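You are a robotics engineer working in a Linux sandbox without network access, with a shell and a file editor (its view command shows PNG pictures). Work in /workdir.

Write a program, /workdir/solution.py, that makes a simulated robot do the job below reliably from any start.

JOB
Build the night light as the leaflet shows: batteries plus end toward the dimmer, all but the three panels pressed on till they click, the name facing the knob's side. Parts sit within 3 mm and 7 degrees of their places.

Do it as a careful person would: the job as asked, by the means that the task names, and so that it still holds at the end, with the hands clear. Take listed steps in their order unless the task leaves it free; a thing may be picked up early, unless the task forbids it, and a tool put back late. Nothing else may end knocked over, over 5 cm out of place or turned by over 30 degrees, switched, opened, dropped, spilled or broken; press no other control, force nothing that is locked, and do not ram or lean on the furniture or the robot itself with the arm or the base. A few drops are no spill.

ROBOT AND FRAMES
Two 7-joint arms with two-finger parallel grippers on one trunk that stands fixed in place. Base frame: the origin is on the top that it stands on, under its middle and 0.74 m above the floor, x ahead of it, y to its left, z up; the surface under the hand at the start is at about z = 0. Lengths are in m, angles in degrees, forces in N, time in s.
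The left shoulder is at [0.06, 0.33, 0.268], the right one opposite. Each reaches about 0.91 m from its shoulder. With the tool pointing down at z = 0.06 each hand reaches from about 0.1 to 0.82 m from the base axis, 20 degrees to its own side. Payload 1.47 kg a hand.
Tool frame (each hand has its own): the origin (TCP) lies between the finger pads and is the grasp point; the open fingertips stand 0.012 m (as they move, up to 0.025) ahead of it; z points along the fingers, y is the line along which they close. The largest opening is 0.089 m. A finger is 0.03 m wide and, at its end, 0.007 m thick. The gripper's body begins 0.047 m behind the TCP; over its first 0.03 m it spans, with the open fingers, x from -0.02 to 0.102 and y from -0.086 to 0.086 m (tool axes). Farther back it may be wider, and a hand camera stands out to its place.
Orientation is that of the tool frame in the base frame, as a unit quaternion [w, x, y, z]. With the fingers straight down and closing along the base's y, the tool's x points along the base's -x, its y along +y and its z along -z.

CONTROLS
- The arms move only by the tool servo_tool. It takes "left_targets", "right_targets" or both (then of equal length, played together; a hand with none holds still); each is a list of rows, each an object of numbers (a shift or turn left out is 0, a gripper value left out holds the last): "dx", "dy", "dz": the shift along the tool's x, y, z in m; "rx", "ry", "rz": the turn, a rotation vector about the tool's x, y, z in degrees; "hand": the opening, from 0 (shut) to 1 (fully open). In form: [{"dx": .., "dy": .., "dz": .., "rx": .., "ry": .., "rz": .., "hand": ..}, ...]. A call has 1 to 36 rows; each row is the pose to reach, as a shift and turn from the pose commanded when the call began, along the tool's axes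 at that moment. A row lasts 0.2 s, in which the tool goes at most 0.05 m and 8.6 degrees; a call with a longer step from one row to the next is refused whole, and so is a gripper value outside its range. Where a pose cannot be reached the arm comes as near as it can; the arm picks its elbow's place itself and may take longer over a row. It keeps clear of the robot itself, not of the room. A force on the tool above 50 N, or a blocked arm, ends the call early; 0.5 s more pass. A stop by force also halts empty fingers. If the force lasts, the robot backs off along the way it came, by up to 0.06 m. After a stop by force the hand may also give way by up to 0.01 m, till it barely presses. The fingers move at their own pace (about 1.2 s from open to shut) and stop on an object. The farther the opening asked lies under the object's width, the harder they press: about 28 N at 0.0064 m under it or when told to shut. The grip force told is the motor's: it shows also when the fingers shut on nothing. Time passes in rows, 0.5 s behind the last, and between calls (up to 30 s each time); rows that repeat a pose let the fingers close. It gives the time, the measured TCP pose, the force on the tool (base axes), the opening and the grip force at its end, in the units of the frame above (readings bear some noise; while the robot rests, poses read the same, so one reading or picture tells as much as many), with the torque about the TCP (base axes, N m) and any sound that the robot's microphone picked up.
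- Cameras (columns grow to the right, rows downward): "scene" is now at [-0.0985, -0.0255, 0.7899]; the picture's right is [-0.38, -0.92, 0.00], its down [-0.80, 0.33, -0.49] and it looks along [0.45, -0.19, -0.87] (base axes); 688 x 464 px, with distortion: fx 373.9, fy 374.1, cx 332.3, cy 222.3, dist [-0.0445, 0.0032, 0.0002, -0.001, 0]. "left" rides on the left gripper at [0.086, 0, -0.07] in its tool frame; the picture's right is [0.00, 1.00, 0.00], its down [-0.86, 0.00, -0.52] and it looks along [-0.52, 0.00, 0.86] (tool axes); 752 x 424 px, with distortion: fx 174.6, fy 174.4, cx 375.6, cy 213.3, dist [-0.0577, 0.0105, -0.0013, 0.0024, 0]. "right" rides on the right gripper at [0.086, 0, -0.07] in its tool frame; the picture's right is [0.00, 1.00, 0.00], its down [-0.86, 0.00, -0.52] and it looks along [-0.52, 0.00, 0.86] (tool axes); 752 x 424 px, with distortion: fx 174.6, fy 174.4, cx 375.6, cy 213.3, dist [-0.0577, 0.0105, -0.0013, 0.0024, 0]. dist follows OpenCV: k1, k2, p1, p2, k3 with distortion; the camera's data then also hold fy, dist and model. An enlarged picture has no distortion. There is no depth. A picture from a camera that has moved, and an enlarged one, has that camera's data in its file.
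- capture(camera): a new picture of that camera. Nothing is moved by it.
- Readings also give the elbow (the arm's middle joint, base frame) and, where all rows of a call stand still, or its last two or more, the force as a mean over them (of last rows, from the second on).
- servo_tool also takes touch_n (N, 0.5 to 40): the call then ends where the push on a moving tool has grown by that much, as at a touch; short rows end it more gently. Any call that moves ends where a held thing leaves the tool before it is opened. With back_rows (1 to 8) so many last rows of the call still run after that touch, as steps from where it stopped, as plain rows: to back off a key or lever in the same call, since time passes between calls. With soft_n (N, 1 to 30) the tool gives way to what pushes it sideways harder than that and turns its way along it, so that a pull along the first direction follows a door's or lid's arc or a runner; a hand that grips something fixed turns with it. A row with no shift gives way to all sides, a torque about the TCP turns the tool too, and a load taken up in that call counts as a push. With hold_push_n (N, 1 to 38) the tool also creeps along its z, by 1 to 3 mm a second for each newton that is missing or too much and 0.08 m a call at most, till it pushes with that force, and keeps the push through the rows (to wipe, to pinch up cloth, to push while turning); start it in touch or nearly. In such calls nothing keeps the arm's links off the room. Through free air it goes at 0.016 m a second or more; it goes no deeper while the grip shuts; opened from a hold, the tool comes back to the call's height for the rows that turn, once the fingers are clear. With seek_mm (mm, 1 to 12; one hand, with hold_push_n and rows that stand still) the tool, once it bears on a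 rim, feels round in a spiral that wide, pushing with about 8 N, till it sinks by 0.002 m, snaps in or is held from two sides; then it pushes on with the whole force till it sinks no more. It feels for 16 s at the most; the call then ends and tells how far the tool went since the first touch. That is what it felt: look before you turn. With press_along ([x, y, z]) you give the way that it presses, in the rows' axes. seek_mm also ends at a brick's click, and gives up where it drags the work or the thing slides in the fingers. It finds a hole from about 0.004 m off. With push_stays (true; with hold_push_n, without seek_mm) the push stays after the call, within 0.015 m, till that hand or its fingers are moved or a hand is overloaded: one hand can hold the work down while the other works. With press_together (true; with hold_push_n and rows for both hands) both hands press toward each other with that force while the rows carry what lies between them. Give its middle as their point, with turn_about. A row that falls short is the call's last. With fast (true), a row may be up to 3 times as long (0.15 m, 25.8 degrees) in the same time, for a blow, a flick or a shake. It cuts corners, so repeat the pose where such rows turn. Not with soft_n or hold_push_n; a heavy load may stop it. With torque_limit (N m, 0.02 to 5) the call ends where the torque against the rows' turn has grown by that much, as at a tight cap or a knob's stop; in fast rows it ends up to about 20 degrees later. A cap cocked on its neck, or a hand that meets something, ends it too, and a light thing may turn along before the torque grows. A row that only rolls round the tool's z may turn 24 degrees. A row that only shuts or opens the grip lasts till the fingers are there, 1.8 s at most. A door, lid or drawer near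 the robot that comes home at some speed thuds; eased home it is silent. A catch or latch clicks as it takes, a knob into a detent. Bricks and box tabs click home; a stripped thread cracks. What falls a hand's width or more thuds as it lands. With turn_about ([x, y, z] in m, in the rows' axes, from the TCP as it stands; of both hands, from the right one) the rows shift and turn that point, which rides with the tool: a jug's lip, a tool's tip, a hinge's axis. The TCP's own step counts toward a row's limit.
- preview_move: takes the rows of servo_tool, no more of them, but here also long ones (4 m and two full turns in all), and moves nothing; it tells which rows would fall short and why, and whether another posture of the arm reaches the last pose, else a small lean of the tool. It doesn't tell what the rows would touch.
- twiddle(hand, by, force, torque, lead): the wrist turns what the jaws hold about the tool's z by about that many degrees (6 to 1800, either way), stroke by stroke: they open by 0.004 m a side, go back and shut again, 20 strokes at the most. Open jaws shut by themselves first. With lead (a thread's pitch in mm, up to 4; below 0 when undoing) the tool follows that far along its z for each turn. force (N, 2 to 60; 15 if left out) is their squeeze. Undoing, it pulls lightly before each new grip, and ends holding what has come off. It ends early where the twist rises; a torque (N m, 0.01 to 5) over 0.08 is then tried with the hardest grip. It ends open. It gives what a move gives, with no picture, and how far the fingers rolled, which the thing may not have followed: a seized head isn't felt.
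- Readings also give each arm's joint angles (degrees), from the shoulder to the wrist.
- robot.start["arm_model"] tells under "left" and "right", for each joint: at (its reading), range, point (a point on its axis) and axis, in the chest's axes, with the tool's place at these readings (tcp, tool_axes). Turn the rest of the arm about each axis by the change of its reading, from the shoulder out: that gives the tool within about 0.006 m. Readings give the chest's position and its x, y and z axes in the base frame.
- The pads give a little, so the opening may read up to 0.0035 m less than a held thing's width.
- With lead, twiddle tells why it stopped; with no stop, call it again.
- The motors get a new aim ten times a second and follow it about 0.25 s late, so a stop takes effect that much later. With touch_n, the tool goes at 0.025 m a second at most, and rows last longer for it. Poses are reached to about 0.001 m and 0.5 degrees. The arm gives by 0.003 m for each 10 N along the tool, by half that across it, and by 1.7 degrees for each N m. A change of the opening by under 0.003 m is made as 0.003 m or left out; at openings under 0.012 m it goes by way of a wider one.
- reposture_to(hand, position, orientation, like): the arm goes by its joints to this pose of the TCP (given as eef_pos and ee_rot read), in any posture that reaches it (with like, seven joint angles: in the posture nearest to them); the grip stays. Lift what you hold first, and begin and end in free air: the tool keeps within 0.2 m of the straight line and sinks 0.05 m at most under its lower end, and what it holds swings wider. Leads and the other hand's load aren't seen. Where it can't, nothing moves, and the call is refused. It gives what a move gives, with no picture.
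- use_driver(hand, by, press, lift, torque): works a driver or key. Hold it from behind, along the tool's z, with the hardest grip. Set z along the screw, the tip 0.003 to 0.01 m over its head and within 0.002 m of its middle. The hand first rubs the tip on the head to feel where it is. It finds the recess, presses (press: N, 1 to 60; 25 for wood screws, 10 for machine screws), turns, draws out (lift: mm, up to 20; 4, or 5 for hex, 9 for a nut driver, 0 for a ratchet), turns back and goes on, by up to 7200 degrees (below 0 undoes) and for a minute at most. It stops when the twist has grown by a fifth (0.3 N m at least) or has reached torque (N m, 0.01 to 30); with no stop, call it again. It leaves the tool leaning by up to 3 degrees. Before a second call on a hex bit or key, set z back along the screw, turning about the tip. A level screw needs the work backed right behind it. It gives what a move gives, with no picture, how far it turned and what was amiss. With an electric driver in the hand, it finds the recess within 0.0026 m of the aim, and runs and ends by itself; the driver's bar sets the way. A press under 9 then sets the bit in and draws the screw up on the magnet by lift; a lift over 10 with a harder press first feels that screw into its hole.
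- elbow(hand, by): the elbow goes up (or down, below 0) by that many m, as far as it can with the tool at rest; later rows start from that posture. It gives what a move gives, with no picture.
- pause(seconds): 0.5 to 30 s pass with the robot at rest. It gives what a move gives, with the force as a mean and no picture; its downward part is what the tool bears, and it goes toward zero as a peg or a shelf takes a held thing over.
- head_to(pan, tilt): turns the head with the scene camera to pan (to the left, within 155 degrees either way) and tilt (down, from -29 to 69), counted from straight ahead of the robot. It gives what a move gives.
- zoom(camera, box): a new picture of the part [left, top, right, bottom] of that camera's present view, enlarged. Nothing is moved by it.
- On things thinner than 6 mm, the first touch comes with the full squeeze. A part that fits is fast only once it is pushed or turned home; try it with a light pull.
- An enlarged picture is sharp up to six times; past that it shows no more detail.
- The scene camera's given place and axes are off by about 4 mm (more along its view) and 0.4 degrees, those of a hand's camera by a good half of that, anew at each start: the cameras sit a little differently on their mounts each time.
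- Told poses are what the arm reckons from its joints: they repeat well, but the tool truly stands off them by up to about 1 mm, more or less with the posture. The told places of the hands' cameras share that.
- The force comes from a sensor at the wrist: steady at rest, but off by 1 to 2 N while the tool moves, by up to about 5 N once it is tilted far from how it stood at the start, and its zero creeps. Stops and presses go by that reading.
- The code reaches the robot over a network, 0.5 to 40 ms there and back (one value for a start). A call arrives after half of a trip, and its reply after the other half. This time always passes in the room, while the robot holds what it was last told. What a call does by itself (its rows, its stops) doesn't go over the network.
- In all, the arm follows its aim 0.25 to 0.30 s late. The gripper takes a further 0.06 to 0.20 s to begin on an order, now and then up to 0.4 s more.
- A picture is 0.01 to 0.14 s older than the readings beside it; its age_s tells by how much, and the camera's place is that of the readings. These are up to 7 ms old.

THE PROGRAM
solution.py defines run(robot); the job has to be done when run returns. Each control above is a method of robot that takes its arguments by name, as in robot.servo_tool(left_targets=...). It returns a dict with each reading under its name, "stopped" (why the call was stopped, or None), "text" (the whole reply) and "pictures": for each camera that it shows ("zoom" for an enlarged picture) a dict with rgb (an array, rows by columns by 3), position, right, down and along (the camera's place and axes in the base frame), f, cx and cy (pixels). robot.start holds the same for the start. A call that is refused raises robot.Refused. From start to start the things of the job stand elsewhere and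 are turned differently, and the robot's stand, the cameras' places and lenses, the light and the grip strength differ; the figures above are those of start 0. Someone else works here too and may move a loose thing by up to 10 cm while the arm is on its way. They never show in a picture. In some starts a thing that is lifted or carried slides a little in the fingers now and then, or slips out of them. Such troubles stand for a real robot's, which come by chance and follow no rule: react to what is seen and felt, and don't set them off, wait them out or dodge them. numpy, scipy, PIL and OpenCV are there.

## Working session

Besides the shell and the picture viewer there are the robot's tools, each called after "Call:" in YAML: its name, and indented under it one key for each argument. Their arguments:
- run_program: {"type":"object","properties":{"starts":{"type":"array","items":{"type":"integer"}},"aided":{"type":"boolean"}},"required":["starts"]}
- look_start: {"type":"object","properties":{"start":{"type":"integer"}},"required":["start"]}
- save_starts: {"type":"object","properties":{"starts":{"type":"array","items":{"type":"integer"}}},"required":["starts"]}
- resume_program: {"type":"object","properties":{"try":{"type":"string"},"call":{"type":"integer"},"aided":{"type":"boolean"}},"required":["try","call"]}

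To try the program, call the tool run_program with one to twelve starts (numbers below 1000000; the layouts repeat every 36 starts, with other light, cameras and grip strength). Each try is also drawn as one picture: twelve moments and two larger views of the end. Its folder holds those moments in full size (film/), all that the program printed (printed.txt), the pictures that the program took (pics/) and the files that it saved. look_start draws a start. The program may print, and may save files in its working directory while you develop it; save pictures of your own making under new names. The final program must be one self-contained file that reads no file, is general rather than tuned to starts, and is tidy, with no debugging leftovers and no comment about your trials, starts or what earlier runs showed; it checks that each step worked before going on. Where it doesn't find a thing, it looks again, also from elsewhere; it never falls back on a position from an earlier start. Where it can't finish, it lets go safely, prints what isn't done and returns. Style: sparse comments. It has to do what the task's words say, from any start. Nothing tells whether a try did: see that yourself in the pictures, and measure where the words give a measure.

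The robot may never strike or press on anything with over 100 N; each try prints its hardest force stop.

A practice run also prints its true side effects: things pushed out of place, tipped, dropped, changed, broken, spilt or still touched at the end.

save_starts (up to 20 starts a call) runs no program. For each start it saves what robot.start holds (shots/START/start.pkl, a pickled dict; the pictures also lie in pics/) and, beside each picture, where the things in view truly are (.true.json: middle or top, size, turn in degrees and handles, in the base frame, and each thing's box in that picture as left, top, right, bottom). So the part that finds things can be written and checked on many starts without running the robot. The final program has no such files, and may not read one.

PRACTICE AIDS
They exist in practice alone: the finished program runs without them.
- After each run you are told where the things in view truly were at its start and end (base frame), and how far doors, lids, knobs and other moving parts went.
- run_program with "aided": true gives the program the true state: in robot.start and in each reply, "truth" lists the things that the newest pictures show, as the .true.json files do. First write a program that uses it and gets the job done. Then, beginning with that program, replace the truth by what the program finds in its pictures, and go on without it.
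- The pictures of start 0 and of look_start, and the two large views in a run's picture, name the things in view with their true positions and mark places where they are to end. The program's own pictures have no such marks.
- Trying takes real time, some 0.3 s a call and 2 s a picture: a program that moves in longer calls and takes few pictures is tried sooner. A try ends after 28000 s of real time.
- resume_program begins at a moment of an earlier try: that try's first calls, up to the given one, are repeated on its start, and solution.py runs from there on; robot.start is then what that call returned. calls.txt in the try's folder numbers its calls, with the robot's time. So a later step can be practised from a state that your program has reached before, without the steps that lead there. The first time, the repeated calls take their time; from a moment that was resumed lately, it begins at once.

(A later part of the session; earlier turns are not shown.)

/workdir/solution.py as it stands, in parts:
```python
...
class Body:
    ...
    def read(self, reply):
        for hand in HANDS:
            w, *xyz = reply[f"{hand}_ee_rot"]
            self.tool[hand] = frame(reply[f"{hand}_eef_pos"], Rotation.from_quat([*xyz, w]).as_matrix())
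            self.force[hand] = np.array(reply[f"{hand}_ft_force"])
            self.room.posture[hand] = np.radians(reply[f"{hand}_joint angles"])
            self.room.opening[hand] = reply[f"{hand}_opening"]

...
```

```bash
cd /workdir && cat src/j_finder.py
```

```text
# ---------------------------------------------------------------- keeping track of the things

ALL_ROUND = range(0, 360, 5)
LOOSE = spread((8, 8, 8), (10, 10, 10))


def area_round(pose, reach):
    return pose[0, 3] - reach, pose[0, 3] + reach, pose[1, 3] - reach, pose[1, 3] + reach


def levelled(pose, z):
    return flat(*pose[:2, 3], z, yaw_of(pose))


def settled(name, pose):
    """The pose without a round part's spin, and put on the table, board or stand if it is nearly there."""
    if name in CELLS:
        along, middle = pose[:3, 0], apply(pose, LYING[:3, 3])
        across = unit(np.cross(UP, along))
        pose = frame(middle, np.c_[along, across, np.cross(along, across)]) @ frame(-LYING[:3, 3])
    elif name == "knob" and lean_of(pose) > 20:
        across = unit(np.cross(UP, pose[:3, 2]))
        pose = frame(pose[:3, 3], np.c_[across, np.cross(pose[:3, 2], across), pose[:3, 2]])
    for rest in itertools.chain(STANDING[name], *RESTS[name]):
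        height = middle_of(name, pose)[2] - middle_of(name, rest)[2]
        if pose[2, :3] @ rest[2, :3] > np.cos(np.radians(3)) and abs(height) < 2.5 * MM:
            return levelled(pose @ inv(rest), 0) @ rest
    return pose


def turned_round(name, pose):
    middle = np.mean([point for _, point, weight in MARKS[name] if weight > 0], 0)
    return pose @ flat(2 * middle[0], 0, 0, 180)


def colours_on(views, pose, points):
    return np.vstack([view.colours_at(apply(pose, np.array(points) * MM)) for view in views])


def shows_print(views, pose):
    """Whether the side of the name panel that these views see bears the name."""
    blue = colours_on(views, pose @ UPRIGHT, on_face(itertools.product(range(-26, 27), range(24, 56))))[:, 2]
    return len(blue) < 300 or np.percentile(blue, 8) < 0.72 * np.percentile(blue, 75)


def plus_sign(views, pose):
    """How red the reddest spots are where a battery in this pose has its plus signs."""
    points = [(x, y, 7 + z) for x in np.arange(12, 23.1, 0.5) for y, z in circle(0, 0, 7, 25, 10, 160)]
    votes = []
    for group in [views] if views[0].rough else [[view] for view in views]:
        red, green, blue = colours_on(group, pose, points).T
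        redness = np.minimum(red - green, red - 2 * green + blue) / (red + green + blue + 30)
        votes.append(np.percentile(redness, 93) if len(redness) > 100 else 0.05)
    return np.median(votes)


def knob_guesses(views, area, rests):
    """Rough poses of the knob, from dark patches that are about as wide as it."""
    for rest in rests:
        band = apply(rest, 0.004 * UP)
        spots = [(abs(width - 0.022), spot) for kind in ("black", "jet")
                 for width, _, spot in blots(views, kind, area, band[2] + MM) if 0.012 < width < 0.045]
        spots = [spot for _, spot in sorted(spots, key=lambda option: option[0])]
        spots = [spot for i, spot in enumerate(spots) if all(gap_between(spot, known)[0] > 0.004 for known in spots[:i])]
        for spot, yaw in itertools.product(*((spots[:10], range(0, 360, 30)) if lean_of(rest) > 20 else (spots[:20], [0]))):
            yield spot @ flat(0, 0, 0, yaw) @ frame(band * (-1, -1, 0)) @ rest


def guesses(views, name, area, rests, yaws):
    """Rough poses of a thing that lies in area in one of those ways."""
    if name == "knob":
        return list(knob_guesses(views, area, rests))
    found = [option for rest in rests for option in candidates(views, name, area, rest, yaws)]
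    return [pose for merit, pose in sorted(found, key=lambda option: -option[0])[:4 * len(rests[:4])] if merit > 0.25]


def right_way(views, name, pose, others):
    """Of the poses in which a long part fills the same space, the one in which its slots, lights or holes show."""
    middle, (body, *details) = BULK[name][0][0], SOLIDS[name]
    turns = [("x", 90), ("x", -90)] if name == "strip" else [("y", 180), ("z", 180)]
    alike = [pose @ middle @ frame(rotation=turn(*spin)) @ inv(middle) for spin in [("x", 0), ("x", 180), *turns]]
    fits = [fit_pose(views, [body.moved(np.eye(4), edges=False), *details], guess, spread((3, 1, 1), (3, 0.5, 0.5)),
                     (6, 4, 2, 1.2), others) for guess in alike]
    log('   right way', [(f.count, f.total) for f in fits], level=2)
    merits = [fit.count - (0.55 if name == "cover" else 0.3) * fit.total for fit in fits]
    return alike[np.argmax(merits)] if name == "cover" or max(merits) > 0 else None


class Finder:
    """Notes in the room where things are. Those in missing have to be looked for; those in upset may lie any way."""
    GOOD = 0.68

    def __init__(self, eyes):
        self.eyes, self.body, self.room = eyes, eyes.body, eyes.room
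        self.missing, self.upset, self.mistakes = set(), set(), []

    def lose(self, name):
        self.missing.add(name)
        if name not in self.room.built:
            self.upset.add(name)

    def doubt(self, name, pose, reach=0.013):
        """How often the thing was looked for there in vain."""
        return sum(thing == name and gap_between(pose, place)[0] < reach for thing, place in self.mistakes)

    def hide(self, views, names):
        for view, name in itertools.product(views, names):
            view.hide_solids(SOLIDS[name], self.room.poses[name])

    def riders(self, name):
        return self.room.riders(name) if name == self.room.anchor else []

    def around(self, pose, without):
        """The solids and poses of the other things nearby, held or not."""
        poses = dict(self.room.poses)
        poses.update({load[0]: self.body.tool[hand] @ load[1] for hand, load in self.room.load.items() if load})
        return [(SOLIDS[name], at) for name, at in poses.items()
                if name not in without and np.linalg.norm(at[:3, 3] - pose[:3, 3]) < 0.3]

    def fit(self, views, name, guess, freedom, reaches):
        solids = PLAIN[name] if name in PLAIN and (name in self.upset or guess[2, 2] < 0.8) else SOLIDS[name]
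        solids = solids + [solid.moved(inv(SEATS[name]) @ SEATS[rider], edges=rider == "strip" and rider in self.room.done)
                           for rider in self.riders(name) for solid in SOLIDS[rider]]
        others = self.around(guess, [name, *self.riders(name)])
        fit = fit_pose(views, solids, guess, freedom, reaches, others)
        if len(views) == 1 or views[0].rough or fit.score < 0.25:
            return fit
        # Views from several places disagree a little, so each is judged by itself.
        fits = [fit_pose([view], solids, fit.pose, spread((0.4, 0.4, 0.4), (0.2, 0.2, 0.2)), (2.5, 1), others) for view in views]
        return Fit(fit.pose, sum(one.count for one in fits), sum(one.total for one in fits))

    def recognise(self, views, name, starts):
        """The pose near one of starts in which the thing best fits these views, or None."""
        rough, options = views[0].rough, []
        taken = [pose for rest, pose in self.room.poses.items() if rest != name and SOLIDS[rest] is SOLIDS[name]]
        least = self.GOOD - (0.15 if rough else 0.06) * (name in self.upset)
        # A thing's size tells how far off it is, which makes up for a camera that sits too high or too low.
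        height = 4 * (BULK[name][0][1][0] > 0.04) if rough else 1.2 * (name != "knob")
        level = spread((6, 6, height + 0.05), (0.1, 0.1, 8))
        for start in starts:
            firm = name in self.room.built or stands(name, start)
            fit = self.fit(views, name, start, level if firm else LOOSE, (8, 5, 3, 1.5, 1))
            firm &= rough or len(views) == 1 or abs(fit.pose[2, 3] - start[2, 3]) < 4 * MM
            if name in self.room.built and not firm:
                continue
            pose = levelled(fit.pose, start[2, 3]) if firm else settled(name, fit.pose)
            if name in CELLS and plus_sign(views, pose) < plus_sign(views, turned_round(name, pose)):
                continue
            sunk = lowest(SOLIDS[name], pose) < (-0.015 if rough else -0.006)
            sunk |= name in CELLS and pose[2, 3] < MM and self.room.lies_over(pose, "board")
            doubt = rough * self.doubt(name, pose)
            if (fit.score > least and fit.count >= 12 and not sunk and doubt < 2
                    and all(gap_between(pose, place)[0] > 0.013 for place in taken)):
                options.append((fit.score * fit.count ** 0.1 + 0.05 * firm - 0.4 * doubt, pose))
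        log('   recognise', name, len(starts), sorted({f'{o[0]:.2f}/z{o[1][2, 3] * 1e3:.0f}/t{lean_of(o[1]):.0f}' for o in options})[::-1][:5], level=2)
        return self.facing(views, name, best_of(options)[1]) if options else None

    def facing(self, views, name, pose):
        """The pose put the right way round. A panel has its front toward -y; only the name tells its sides apart."""
        if name in PLAIN and name in self.upset:
            pose = right_way(views, name, pose, self.around(pose, [name]))
            return None if pose is None else settled(name, pose)
        if name not in PANELS:
            return pose
        sights = [unit(apply(inv(pose), view.eye) - 0.04 * UP)[1] for view in views]
        sight = max(sights, key=abs)
        known = name in self.room.poses and name not in self.upset
        agreement = self.room.poses[name][:3, 1] @ pose[:3, 1] if known else 0.0
        if abs(agreement) > 0.8 and (name != "name" or abs(sight) < 0.45):
            right = agreement > 0
        else:
            squarest = [view for view, side in zip(views, sights) if side == sight]
            right = (sight < 0) == (name != "name" or shows_print(squarest, pose))
        return pose if right else pose @ flat(0, 0, 0, 180)

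    def find(self, views, name, area, yaws=ALL_ROUND, also=()):
        rests = STANDING[name]
        if name in self.room.built and name in self.room.poses:
            rests, yaws = [frame(SEATS[name][2, 3] * UP)], yaw_of(self.room.poses[name]) + np.arange(-40, 41, 4)
        elif name in self.upset:
            rests, yaws, also = rests + FALLEN[name], ALL_ROUND, [*also, self.room.seat(name)]
        starts = [start for start in guesses(views, name, area, rests, yaws) if lowest(SOLIDS[name], start) < 0.009
                  or any(self.room.lies_over(start, thing) for thing in ("base", "stand", "board"))]
        if name in PLAIN and name not in self.room.built:
            # A long part also fits fairly well some way along its length, the strip by a whole number of lights.
            starts += [start @ flat(14 * n * MM, 0) for start in starts[:1] for n in range(-5, 6) if n]
        if name in CELLS or name == "base" and name not in self.room.poses or name == "cover" and name not in self.room.built:
            starts += [turned_round(name, start) for start in starts]
        return self.recognise(views, name, [*starts, *also])

    def glimpse(self, views, name):
        """The place where a large part's colour shows most, the nearer to where it was the better, or None."""
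        last, options = self.room.poses.get(name, flat(0.3, 0)), []
        for view in views:
            view.likeness[colour_of(name)] *= cv2.erode(view.clear, np.ones((13, 13)))
        for width, size, spot in blots(views, colour_of(name), WORK_AREA, 0.01):
            size *= 0.4 ** self.doubt(name, spot, 0.07)
            if size > 0.007 and width < 3 * BULK[name][0][1].max() and not self.room.is_cornered(spot):
                options.append((size / (1 + (gap_between(last, spot)[0] / 0.3) ** 2), spot))
        return best_of(options)[1] if options else None

    def take_stock(self, views):
        """Notes those of the missing things that these views show."""
        self.hide(views, ["leaflet"])
        for name in [name for name in THINGS if name in self.missing]:
            if name == "knob" and name not in self.upset or name in PLAIN and name in self.upset:
                self.hide(views, set(self.room.poses) - self.missing)
            if name in PANELS and "stand" not in self.room.poses:
                self.upset.add(name)
            if name in self.upset and name not in ROUND:
                pose = self.glimpse(views, name)
            elif name in PANELS:
                stand = self.room.poses["stand"]
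                pose = self.find(views, name, area_round(stand, 0.14), [yaw_of(stand)])
            else:
                pose = self.find(views, name, WORK_AREA)
            if pose is not None:
                self.room.note(name, pose)
                self.missing.remove(name)
                report('stock', self, name)
            elif name in PANELS:
                self.upset.add(name)

    def make_out(self, views, name):
        """Notes how an upset part lies, from views of it from several sides."""
        last = self.room.poses[name]
        self.hide(views, ["leaflet"])
        if name in ROUND:
            pose = self.find(views, name, area_round(last, 0.14), also=[last])
        else:
            starts = tumbled(views, name, middle_of(name, last), self.room.random)
            level = [levelled(frame(middle_of(name, start), start[:3, :3]), 0) @ flat(0, aside * MM)
                     for start in starts if name == "strip" and abs(start[2, 0]) < 0.15 for aside in (0, -9, 9)]
            pose = self.recognise(views, name, starts + level[:15])
        if pose is None:
            self.miss(name)
        self.room.poses[name], anchor = pose, self.room.anchor
        if anchor not in self.missing and not self.room.is_covered() and gap_between(pose, self.room.poses[anchor])[0] < 0.13:
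            shifts = itertools.product((0, 0.01, -0.01, 0.02, -0.02), (0, 0.01, -0.01))
            beside = self.recognise(views, anchor, [self.room.poses[anchor] @ flat(*shift) for shift in shifts])
            self.room.note(anchor, self.room.poses[anchor] if beside is None else beside)
        if np.linalg.norm((middle_of(name, pose) - middle_of(name, last))[:2]) < 0.07:
            self.upset.remove(name)
        report('made', self, name)

    def miss(self, name):
        self.mistakes.append((name, self.room.poses[name]))
        self.lose(name)
        raise Trouble(f"the {name} is not where it seemed to be")

    def spot(self, hand, name):
        """Finds the thing under the hand, and returns the view. If it has moved far, notes where to and raises."""
        last = self.room.poses[name]
        if name not in self.room.built and not stands(name, last):
            view = self.eyes.zoom_on(hand, corners_of(name, last, 0.012))
            fit = self.fit([view], name, last, LOOSE / 4, (5, 3, 1.5, 1))
            if fit.score < 0.5 and fit.total > 12:
                self.upset.add(name)
                raise Trouble(f"the {name} lies differently")
            return view
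        for reach, yaws in ((0.025, yaw_of(last) + np.arange(-8, 9, 4)), (0.13, ALL_ROUND)):
            view = self.eyes.zoom_on(hand, corners_of(name, last, np.array([reach, reach, 0.005])))
            pose = self.find([view], name, area_round(last, reach), yaws, [last])
            if pose is not None:
                if name in ("strip", "knob"):
                    pose = min(twins(name, pose), key=lambda twin: gap_between(twin, last)[1])
                self.room.note(name, pose)
                report('spot', self, name)
                shift, spin = gap_between(last, pose)
                if shift > 0.025 or spin > 10 + 10 * (name == "knob"):
                    self.mistakes.append((name, last))
                    raise Trouble(f"the {name} lies differently")
                return view
        return self.miss(name)

    def measure(self, views, name, freedom, reaches=(4, 2.5, 1.5, 0.8)):
        fit = self.fit(views, name, self.room.poses[name], freedom, reaches)
        log('   measure', name, round(fit.score, 2), fit.count, untwist(inv(self.room.poses[name]) @ fit.pose) * [1e3, 1e3, 1e3, 57.3, 57.3, 57.3])
        if fit.score < self.GOOD - 0.08 or fit.count < 12:
            if name not in self.room.built and not stands(name, self.room.poses[name]):
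                self.upset.add(name)
            raise Trouble(f"the {name} is not seen well from near")
        return fit.pose

    def measure_anchor(self, view, mm, degrees):
        """The base's shadow would mislead about its height, so that is taken as known."""
        anchor = self.room.anchor
        pose = self.measure([view], anchor, spread((mm, mm, 0.15 if anchor == "base" else 0.7), (0.2, 0.2, degrees)))
        self.room.note(anchor, levelled(pose, SEATS[anchor][2, 3]))

    def measure_lying(self, views, name):
        """Notes where a loose thing lies from two views, which also tell if it lies at another height."""
        upright = stands(name, self.room.poses[name])
        if name != "knob" or not upright:
            freedom = spread((4, 4, 4), (0.3, 0.3, 3)) if upright else LOOSE / 2
            self.room.note(name, settled(name, self.measure(views, name, freedom, (6, 4, 2, 1))))
        if stands(name, self.room.poses[name]):
            height, spin = (0.1, 0.01) if name == "knob" else (1.5, 3)
            pose = self.measure(views, name, spread((3, 3, height), (0.3, 0.3, spin)), (4, 2, 1))
            self.room.note(name, levelled(pose, self.room.poses[name][2, 3]))

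    def measure_load(self, hand, view=None):
        """Finds how the part lies between the fingers, and whether it has slid."""
        (name, load), tool = self.room.load[hand], self.body.tool[hand]
        view = view or self.eyes.zoom_on(hand, corners_of(name, tool @ load, 0.01))
        pivot = tool if name in GAUGED else tool @ load @ BULK[name][0][0]
        solids = [solid.moved(inv(pivot) @ tool @ load, solid.kind != KIND["hole"]) for solid in SOLIDS[name]]
        others = self.around(tool, [name])
        # Too little shows of a panel or the knob to tell how they have slid; that is felt instead.
        along = 0.05 if name in GAUGED else 1.2
        fit = fit_pose([view], solids, pivot, spread((along, 0.25, 0.15), (0.4, along, 0.4)), (3, 1.5, 0.8), others)
        if name not in GAUGED:
            slides = [fit_pose([view], solids, raised(pivot, -drop * MM), spread((0.4, 0.25, 3), (0.3, tilt, 0.3)),
                               (4, 2.5, 1.5, 0.8), others) for drop, tilt in ((0, 1.5), (4, 1.5), (7, 3), (11, 3))]
            slid = max(slides, key=lambda slid: slid.count * slid.score)
            # One picture hardly tells a slide from a shift, but parts slide straight down.
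            sunk = pivot[2, 3] - slid.pose[2, 3] > (2.9 if name == "cover" else 1.4) * MM
            if sunk and slid.score > max(fit.score - 0.08, 0.6):
                fit = slid
        if name in PLAIN and fit.score < 0.85:
            # A long part may also have swung round between the pads.
            swings = [fit_pose([view], solids, tool @ frame(rotation=turn("y", degrees)) @ inv(tool) @ pivot,
                               spread((3, 0.25, 3), (0.3, 4, 0.3)), (6, 4, 2.5, 1.5, 0.8), others)
                      for degrees in range(-21, 22, 7) if degrees]
            swung = max(swings, key=lambda swung: swung.count * swung.score)
            log('   swung', f'{fit.score:.2f}/{fit.count} {swung.score:.2f}/{swung.count} {untwist(inv(pivot) @ swung.pose) * [1e3, 1e3, 1e3, 57.3, 57.3, 57.3]}')
            if swung.count * swung.score > 1.4 * fit.count * fit.score and swung.score > 0.7:
                fit = swung
        log('   load', name, f'{fit.score:.2f}/{fit.count} {untwist(inv(pivot) @ fit.pose) * [1e3, 1e3, 1e3, 57.3, 57.3, 57.3]}')
        if fit.score > 0.5 and fit.count >= 8:
            self.room.load[hand] = name, inv(tool) @ fit.pose @ inv(pivot) @ tool @ load
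        report('load', self, name, hand)

    def confirm(self, hand, names):
        """Sees that those parts are in their seats."""
        self.spot(hand, self.room.anchor)
        for name in [name for name in names if name != self.room.anchor]:
            guess = raised(self.room.seat(name), 0.0 if name in PANELS else 0.6 * HANDLING[name].rests * MM)
            view = self.eyes.zoom_on(hand, corners_of(name, guess, 0.008))
            fit = self.fit([view], name, guess, spread((2, 2, 1.5), (2, 2, 2)), (4, 2.5, 1.5, 0.8))
            shift, spin = gap_between(guess, self.facing([view], name, fit.pose) if name == "name" else fit.pose)
            log('   confirm', name, round(fit.score, 2), fit.count, round(shift * 1e3, 1), round(spin, 1))
            hidden = name in self.room.done and fit.total < 40
            if not hidden and (fit.score < 0.5 or shift > (3 if name in PANELS else 5) * MM or spin > 6):
                self.take_back(name)
                raise Trouble(f"the {name} is not in its seat")

    def take_back(self, name):
        for parts in (self.room.built, self.room.done):
            parts[:] = [part for part in parts if part != name]
        self.upset.add(name)
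```

```bash
cd /workdir && cat src/i_plans.py
```

```text
# ---------------------------------------------------------------- choosing grasps

# In mm: width between the pads, openings to come and to let go with, height of the fingertips on the part,
# how far over its seat it first meets the night light, and how far at most it rests if it went in right.
Handling = namedtuple("Handling", "width entry release tips meets rests")
HANDLING = {
    **dict.fromkeys(CELLS, Handling(14, 26, 20, 4, 9.5, 8)), "strip": Handling(14, 28, 19, 7.7, 5.5, 3.4),
    "cover": Handling(58, 76, 70, 18, 5, 2.9), "knob": Handling(21, 36, 29, 4, 7, 5.3),
    "star": Handling(4, 20, 14, 51, 12, 7), "name": Handling(4, 20, 14, 78, 12, 7), "moon": Handling(4, 20, 14, 52, 12, 7),
}
# In mm: how high up a fallen panel can be taken by its edges, and its width there.
EDGE_HOLDS = {"star": ((44, 28), (6, 18)), "moon": ((59, 45.7), (6, 26)), "name": ((78, 71.4), (55, 71.4), (6, 50))}
# The way round that a battery is taken slantwise, how far past its middle, and its width there.
CELL_HOLDS = ((0, 0, 49.5), (180, 0, 49.5), (90, 0, 14), (-90, 0, 14), (90, -12, 14), (-90, -12, 14))
# The pose is the tool's in the part's frame. Only a final grasp will do for bringing the part into its seat.
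Grasp = namedtuple("Grasp", "cost pose width entry release final")
Put = namedtuple("Put", "merit column twin")
Plan = namedtuple("Plan", "merit grasp column")


def top_grasps(name):
    part = HANDLING[name]
    offsets = {"strip": (0, 25, -25, 50, -50), "cover": (0, 30, -30, 60, -60)}.get(name, (0,))
    tilts = (0, 15, -15, 30, -30, 45, -45, 55, -55)[:1 if name in CELLS else 9 if name in PANELS else 5]
    rolls = (0, 12, -12, 24, -24) if name in CELLS else (0,)
    yaws = range(0, 360, 30) if name == "knob" else (0, 180)
    for offset, yaw, tilt, roll in itertools.product(offsets, yaws, tilts, rolls):
        tips = part.tips + (13 * np.sin(np.radians(abs(tilt))) if name in ("strip", "knob") else 9 * (abs(tilt) > 30))
        axis = 7 if name in CELLS else tips
        pivot = pointing_down((offset * MM, 0, axis * MM), yaw) @ frame(rotation=turn("y", tilt) @ turn("x", roll))
        cost = (abs(offset) / 15 + abs(tilt) / (2 if name == "strip" else 5) + abs(roll) / 4) * MM
        tool = pivot @ frame((0, 0, (axis - tips) * MM - tip_lead(part.width * MM)))
        # A camera that comes close over the cover would see nothing of the base.
        blind = name == "cover" and np.all(np.abs(apply(tool, (0.086, 0, -0.07))) < (0.13, 1, 0.07))
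        yield Grasp(cost, tool, *np.multiply(part[:3], MM), not blind)


def sparing_grasps():
    """Shallow and off-centre grasps of a battery that is hemmed in: by its sides, or by its ends."""
    sides = [((x, 0, z), yaw, 14) for x in (0, 14, -14, 28, -28) for z in (3, 6) for yaw in (0, 180)]
    ends = [((0.3, y, z), yaw, 49.5) for y in (0, 11, -11) for z in (5, 10) for yaw in (90, -90)]
    for tips, yaw, width in sides + ends:
        tool = pointing_down(np.multiply(tips, MM), yaw) @ frame((0, 0, -tip_lead(width * MM)))
        cost = 20 + tips[2] / 2 + np.hypot(*tips[:2]) / 8
        yield Grasp(cost * MM, tool, *np.array([width, width + 12, width + 7]) * MM, False)


def corner_holds(name):
    """Where the corner of a finger may go: a frame whose x is gripped, the tilt from its z to its y,
    how deep and how high in it, the width there (all in mm), and whether that is a final grasp."""
    if name == "knob":
        for yaw, tilt in itertools.product(range(0, 360, 30), (45, 35, 55, 135, 125)):
            reach = 1 + 29 * np.sin(np.radians(tilt))
            yield flat(0, 0, 0, yaw), tilt, 10.3, reach if tilt < 90 else 17 - reach, 21.3, tilt < 90
    elif name in CELLS:
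        for tilt, (yaw, depth, width) in itertools.product((45, 30, 55), CELL_HOLDS):
            across, up, _ = turn("z", tilt) @ (28.6, 0, 0)
            yield flat(0, 0, 0, yaw), tilt, depth + across, 2 + up, width, False
    elif name in PANELS:
        for yaw, tilt, (height, width) in itertools.product((0, 180), (45, 35, 55, 70, 90), EDGE_HOLDS[name]):
            yield flat(0, 0, 0, yaw), tilt, 2.2, height, width, height > 12
    elif name in PLAIN:
        middle, half = BULK[name][0]
        for end, side, tilt, height in itertools.product((90, -90), range(0, 360, 90), (45, 35, 55, 90), (20, 50)):
            spin = turn("y", end) @ turn("z", side)
            width, thickness, _ = 2 * half @ np.abs(spin) / MM
            yield middle @ frame(rotation=spin), tilt, min(20, thickness - 1.5) - thickness / 2, height, width, False


def corner_grasps(name):
    """Slanted grasps, by the fingers' corners, with which a quarter turn stands a lying part up."""
    for (place, tilt, depth, height, width, final), camera_side in itertools.product(corner_holds(name), (1, -1)):
        spin = turn("x", -tilt) @ turn("z", -90 * camera_side) @ DOWN
        corner = (14.3 * MM * (-camera_side if tilt <= 90 else camera_side), 0, tip_lead(width * MM) - 0.9 * MM)
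        tool = place @ frame(np.array([0, -depth, height]) * MM, spin) @ frame(np.negative(corner))
        cost = 20 + abs(tilt % 90.1 - 45) / 8 + 4 * (not final) + 2 * (name in PLAIN and height > 20) + 4 * (name in CELLS)
        yield Grasp(cost * MM, tool, *np.array([width, width + 12, width + 7]) * MM, final)


@functools.cache
def grasps(name):
    """All ways to hold a part, cheapest first; each also with jaws that open less, for a tight place."""
    wide = [*top_grasps(name), *(sparing_grasps() if name in CELLS else ()), *corner_grasps(name)]
    tight = [grasp._replace(cost=grasp.cost + 5 * MM, entry=grasp.width + 6 * MM,
                            release=min(grasp.release, grasp.width + 6 * MM)) for grasp in wide]
    return sorted(wide + tight, key=lambda grasp: grasp.cost)


def fingertips(opening):
    outside = opening / 2 + 0.007
    return np.array(list(itertools.product((-0.0143, 0.0143), (-outside, outside), [tip_lead(opening) - 0.9 * MM])))


def twins(name, pose):
    """The poses in which a part looks and works the same."""
    if name in CELLS:
        return [pose @ LYING @ flat(0, 0, 0, roll) @ inv(LYING) for roll in range(-24, 25, 12)]
    return [pose @ flat(0, 0, 0, yaw) for yaw in range(0, 360, {"knob": 30, "strip": 180}.get(name, 360))]


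def stage_of(name, pose):
    return int(np.argmax([max(pose[2, :3] @ rest[2, :3] for rest in rests) for rests in RESTS[name]]))


def best_of(options):
    return max(filter(None, options), key=lambda option: option[0], default=None)


class Planner:
    MIDDLE = (0.3, 0.0)

    def __init__(self, room):
        self.room, self.shoves = room, []

    def column(self, name, pose, hand, grasp, loaded):
        """The way down to take a part in that pose with that grasp or, if loaded, to put it there; or None."""
        tool = pose @ grasp.pose
        if tool[2, 2] > -0.55 or abs(tool[2, 1]) > 0.65:
            return None
        holder, seated = holder_of(name, pose), self.room.is_seated(name, pose)
        opening = grasp.release if loaded else grasp.entry
        tips = apply(tool, np.vstack([fingertips(opening), fingertips(grasp.width)]))
        if tips[:, 2].min() < (pose[2, 3] if holder else 0) - 1.5 * MM or seated and not grasp.final:
            return None
        touching = [thing for thing in self.room.built if thing != "knob"] if seated else [holder]
        height = CELL_HEIGHT - pose[2, 3] if loaded and name in CELLS else self.room.climb(name, pose)
        shut = finger_balls(grasp.width)
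        with self.room.without(name):
            if name in CELLS and box_gaps(apply(tool, shut[None, :, :3]), shut[:, 3], self.room.boxes(touching))[0] < -1.5 * MM:
                return None
            return self.room.column(hand, tool, height, opening, (name, inv(grasp.pose)), touching)

    def picks(self, name, pose):
        """A function that gives, and remembers, the column for taking the part with a hand and its nth grasp."""
        return functools.cache(lambda hand, n: self.column(name, pose, hand, grasps(name)[n], loaded=False))

    def to_put(self, name, hand, grasp, pose):
        """The best column for putting the part there with level jaws, and the twin pose that goes with it.
        A panel held by its edges may go in either way round; the name is then turned afterwards."""
        turned = [pose @ flat(0, 0, 0, 180)] if name in PANELS and grasp.width > 0.01 and pose[2, 2] > 0.9 else []
        options = []
        for twin in twins(name, pose) + turned:
            column = abs((twin @ grasp.pose)[2, 1]) < 0.1 and self.column(name, twin, hand, grasp, loaded=True)
            detour = 0.012 * (name == "name" and twin[:3, 1] @ pose[:3, 1] < 0)
            options.append(column and Put(column.merit - detour, column, inv(pose) @ twin))
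        return best_of(options)

    def to_carry(self, name, picks, goal, enough=ENOUGH_ROOM - 0.005):
        best = None
        for n, grasp in enumerate(grasps(name)):
            if best and best.merit > enough - grasp.cost:
                break
            for hand in HANDS:
                pick = picks(hand, n)
                put = pick and (not best or pick.merit - grasp.cost > best.merit) and self.to_put(name, hand, grasp, goal)
                best = best_of([best, put and Plan(min(pick.merit, put.merit) - grasp.cost, grasp, pick)])
        return best

    def room_round(self, name, poses):
        """How far a part in each of those poses is from all else."""
        balls = balls_round(name)
        with self.room.without(name):
            return box_gaps(np.array([apply(pose, balls[:, :3]) for pose in poses]), balls[:, 3], self.room.boxes())

    def free_places(self, name, stage):
        """Free places for a part on the table, the roomiest first."""
        for rest in RESTS[name][stage]:
            spots = np.array([flat(x, y, 0, yaw) for x in np.arange(0.2, 0.46, 0.04)
                              for y in np.arange(-0.42, 0.3, 0.04) for yaw in range(0, 360, 30)])
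            gaps = self.room_round(name, spots @ rest)
            merits = np.minimum(gaps, 0.06) - 0.05 * np.linalg.norm(spots[:, :2, 3] - self.MIDDLE, axis=1)
            yield from (spots[i] @ rest for i in np.argsort(-merits)[:280:7] if gaps[i] > 0.015)

    def stopovers(self, name, start, reaches):
        """The free places that reaches accepts and from which the part can be carried to its seat, or a stage nearer."""
        direct = filter(reaches, self.free_places(name, 0))
        for _ in range(8):
            plans = [(self.to_carry(name, self.picks(name, place), self.room.seat(name)), place)
                     for place in itertools.islice(direct, 6)]
            plans = sorted((pair for pair in plans if pair[0]), key=lambda pair: -pair[0].merit)
            yield from (place for _, place in plans)
        for stage in range(1, stage_of(name, start) + 1):
            for place in filter(reaches, self.free_places(name, stage)):
                picks = self.picks(name, place)
                if any(self.to_carry(name, picks, goal, -1) for goal in self.free_places(name, stage - 1)):
                    yield place

    def to_fetch(self, name):
        """A plan to carry the part to its seat, or else to a stopover."""
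        start = self.room.poses[name]
        carry = functools.partial(self.to_carry, name, self.picks(name, start))
        stopovers = self.stopovers(name, start, lambda place: carry(place, -1))
        return carry(self.room.seat(name)) or next(map(carry, stopovers), None)

    def to_shove(self, name):
        """For a part that is hemmed in: the column over it, the tool's pose on it and a step into the open; or None."""
        pose = self.room.poses[name]
        middle, centres = middle_of(name, pose), apply(pose, balls_round(name)[:, :3])
        steps = np.array([turn("z", yaw)[:, 0] for yaw in range(0, 360, 30)]) * (0.024 if name in ROUND else 0.05)
        merits = sum(self.room_round(name, [frame(share * step) @ pose for step in steps]) for share in (0.3, 1))
        merits -= 0.3 * np.linalg.norm((middle + steps)[:, :2] - self.MIDDLE, axis=1)
        for place, step in self.shoves:
            merits -= 0.02 * (np.linalg.norm(place - middle) < 0.012) * (unit(steps) @ unit(step)).clip(0) ** 3
        points = [middle, *centres[np.argsort(np.linalg.norm(centres - middle, axis=1))][3:20:4]]
        tops = [point + (1 - first_hit(point + UP, -UP[None], [(SOLIDS[name], pose)])[1].clip(0, 2)) * UP for point in points]
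        steps = steps[np.argsort(-merits)[:3]]
        for step, top, tilt, yaw, hand in itertools.product(steps, tops, (0, 30), range(0, 360, 30), HANDS):
            tool = pointing_down(top, yaw) @ frame(rotation=turn("y", tilt)) @ frame((0, 0, -tip_lead(0)))
            with self.room.without(name):
                start, end = (self.room.column(hand, at, 0.11, 0.0, touching=[None]) for at in (tool, frame(step) @ tool))
            if start and end:
                self.shoves.append((middle, step))
                return start, tool, step
        return None

    def to_make_room(self):
        """For a bare base that stands against the robot's feet: a plan to take it by its sides, and a step away; or None."""
        base, (middle, half) = self.room.poses["base"], BULK["cover"][0]
        feet = np.vstack([MAST_BALLS[0], *(self.room.standing(hand)[0] for hand in HANDS)])
        steps = [0.02 * turn("z", yaw)[:, 0] for yaw in range(0, 360, 15)]
        moved = [frame(step) @ base for step in steps]
        gap, *gaps = (box_gaps(feet[None, :, :3], feet[:, 3], [(pose @ middle, half)])[0] for pose in [base, *moved])
        gaps = np.minimum(gaps, self.room_round("base", moved))
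        if self.room.built != ["base"] or gap > min(0.012, gaps.max() - 0.004):
            return None
        step, plans = steps[gaps.argmax()], []
        for grasp, hand in itertools.product((grasp for grasp in top_grasps("cover") if grasp.pose[2, 2] < -0.99), HANDS):
            grasp = grasp._replace(pose=raised(grasp.pose, (2 - HANDLING["cover"].tips) * MM))
            start, end = (self.room.column(hand, pose @ grasp.pose, TRAVEL_HEIGHT, grasp.entry, touching=["base"])
                          for pose in (base, frame(step) @ base))
            plans.append(start and end and Plan(min(start.merit, end.merit) - grasp.cost, grasp, start))
        return best_of(plans) and (best_of(plans), step)

    def to_press(self, name):
        """A plan for pressing on the part's top with the shut fingertips."""
        top, seat, best = 2 * BULK[name][0][1][2], self.room.seat(name), None
        for roll in (0, 12, -12, 24, -24):
            cost = abs(roll) / 3 * MM
            if best and best.merit > ENOUGH_ROOM - 0.005 - cost:
                break
            for yaw, hand in itertools.product(range(0, 360, 30 if name in ("knob", "cover") else 180), HANDS):
                edge = pointing_down((0, 0, top), yaw) @ frame(rotation=turn("x", roll))
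                tool = edge @ frame((0, -0.006 * np.sign(roll), -tip_lead(0)))
                column = self.room.column(hand, seat @ tool, self.room.climb(name, seat) - top, 0.0, touching=self.room.built)
                best = best_of([best, column and Plan(column.merit - cost, Grasp(cost, tool, 0, 0, 0, True), column)])
        return best
```

```bash
cd /workdir && cp solution.py /tmp/final_049.py && cp -r src /tmp/src_049 && grep -c "truth" solution.py; grep -n "open(" solution.py; python3 -c "import ast;ast.parse(open('solution.py').read())"
```

```text
0
```

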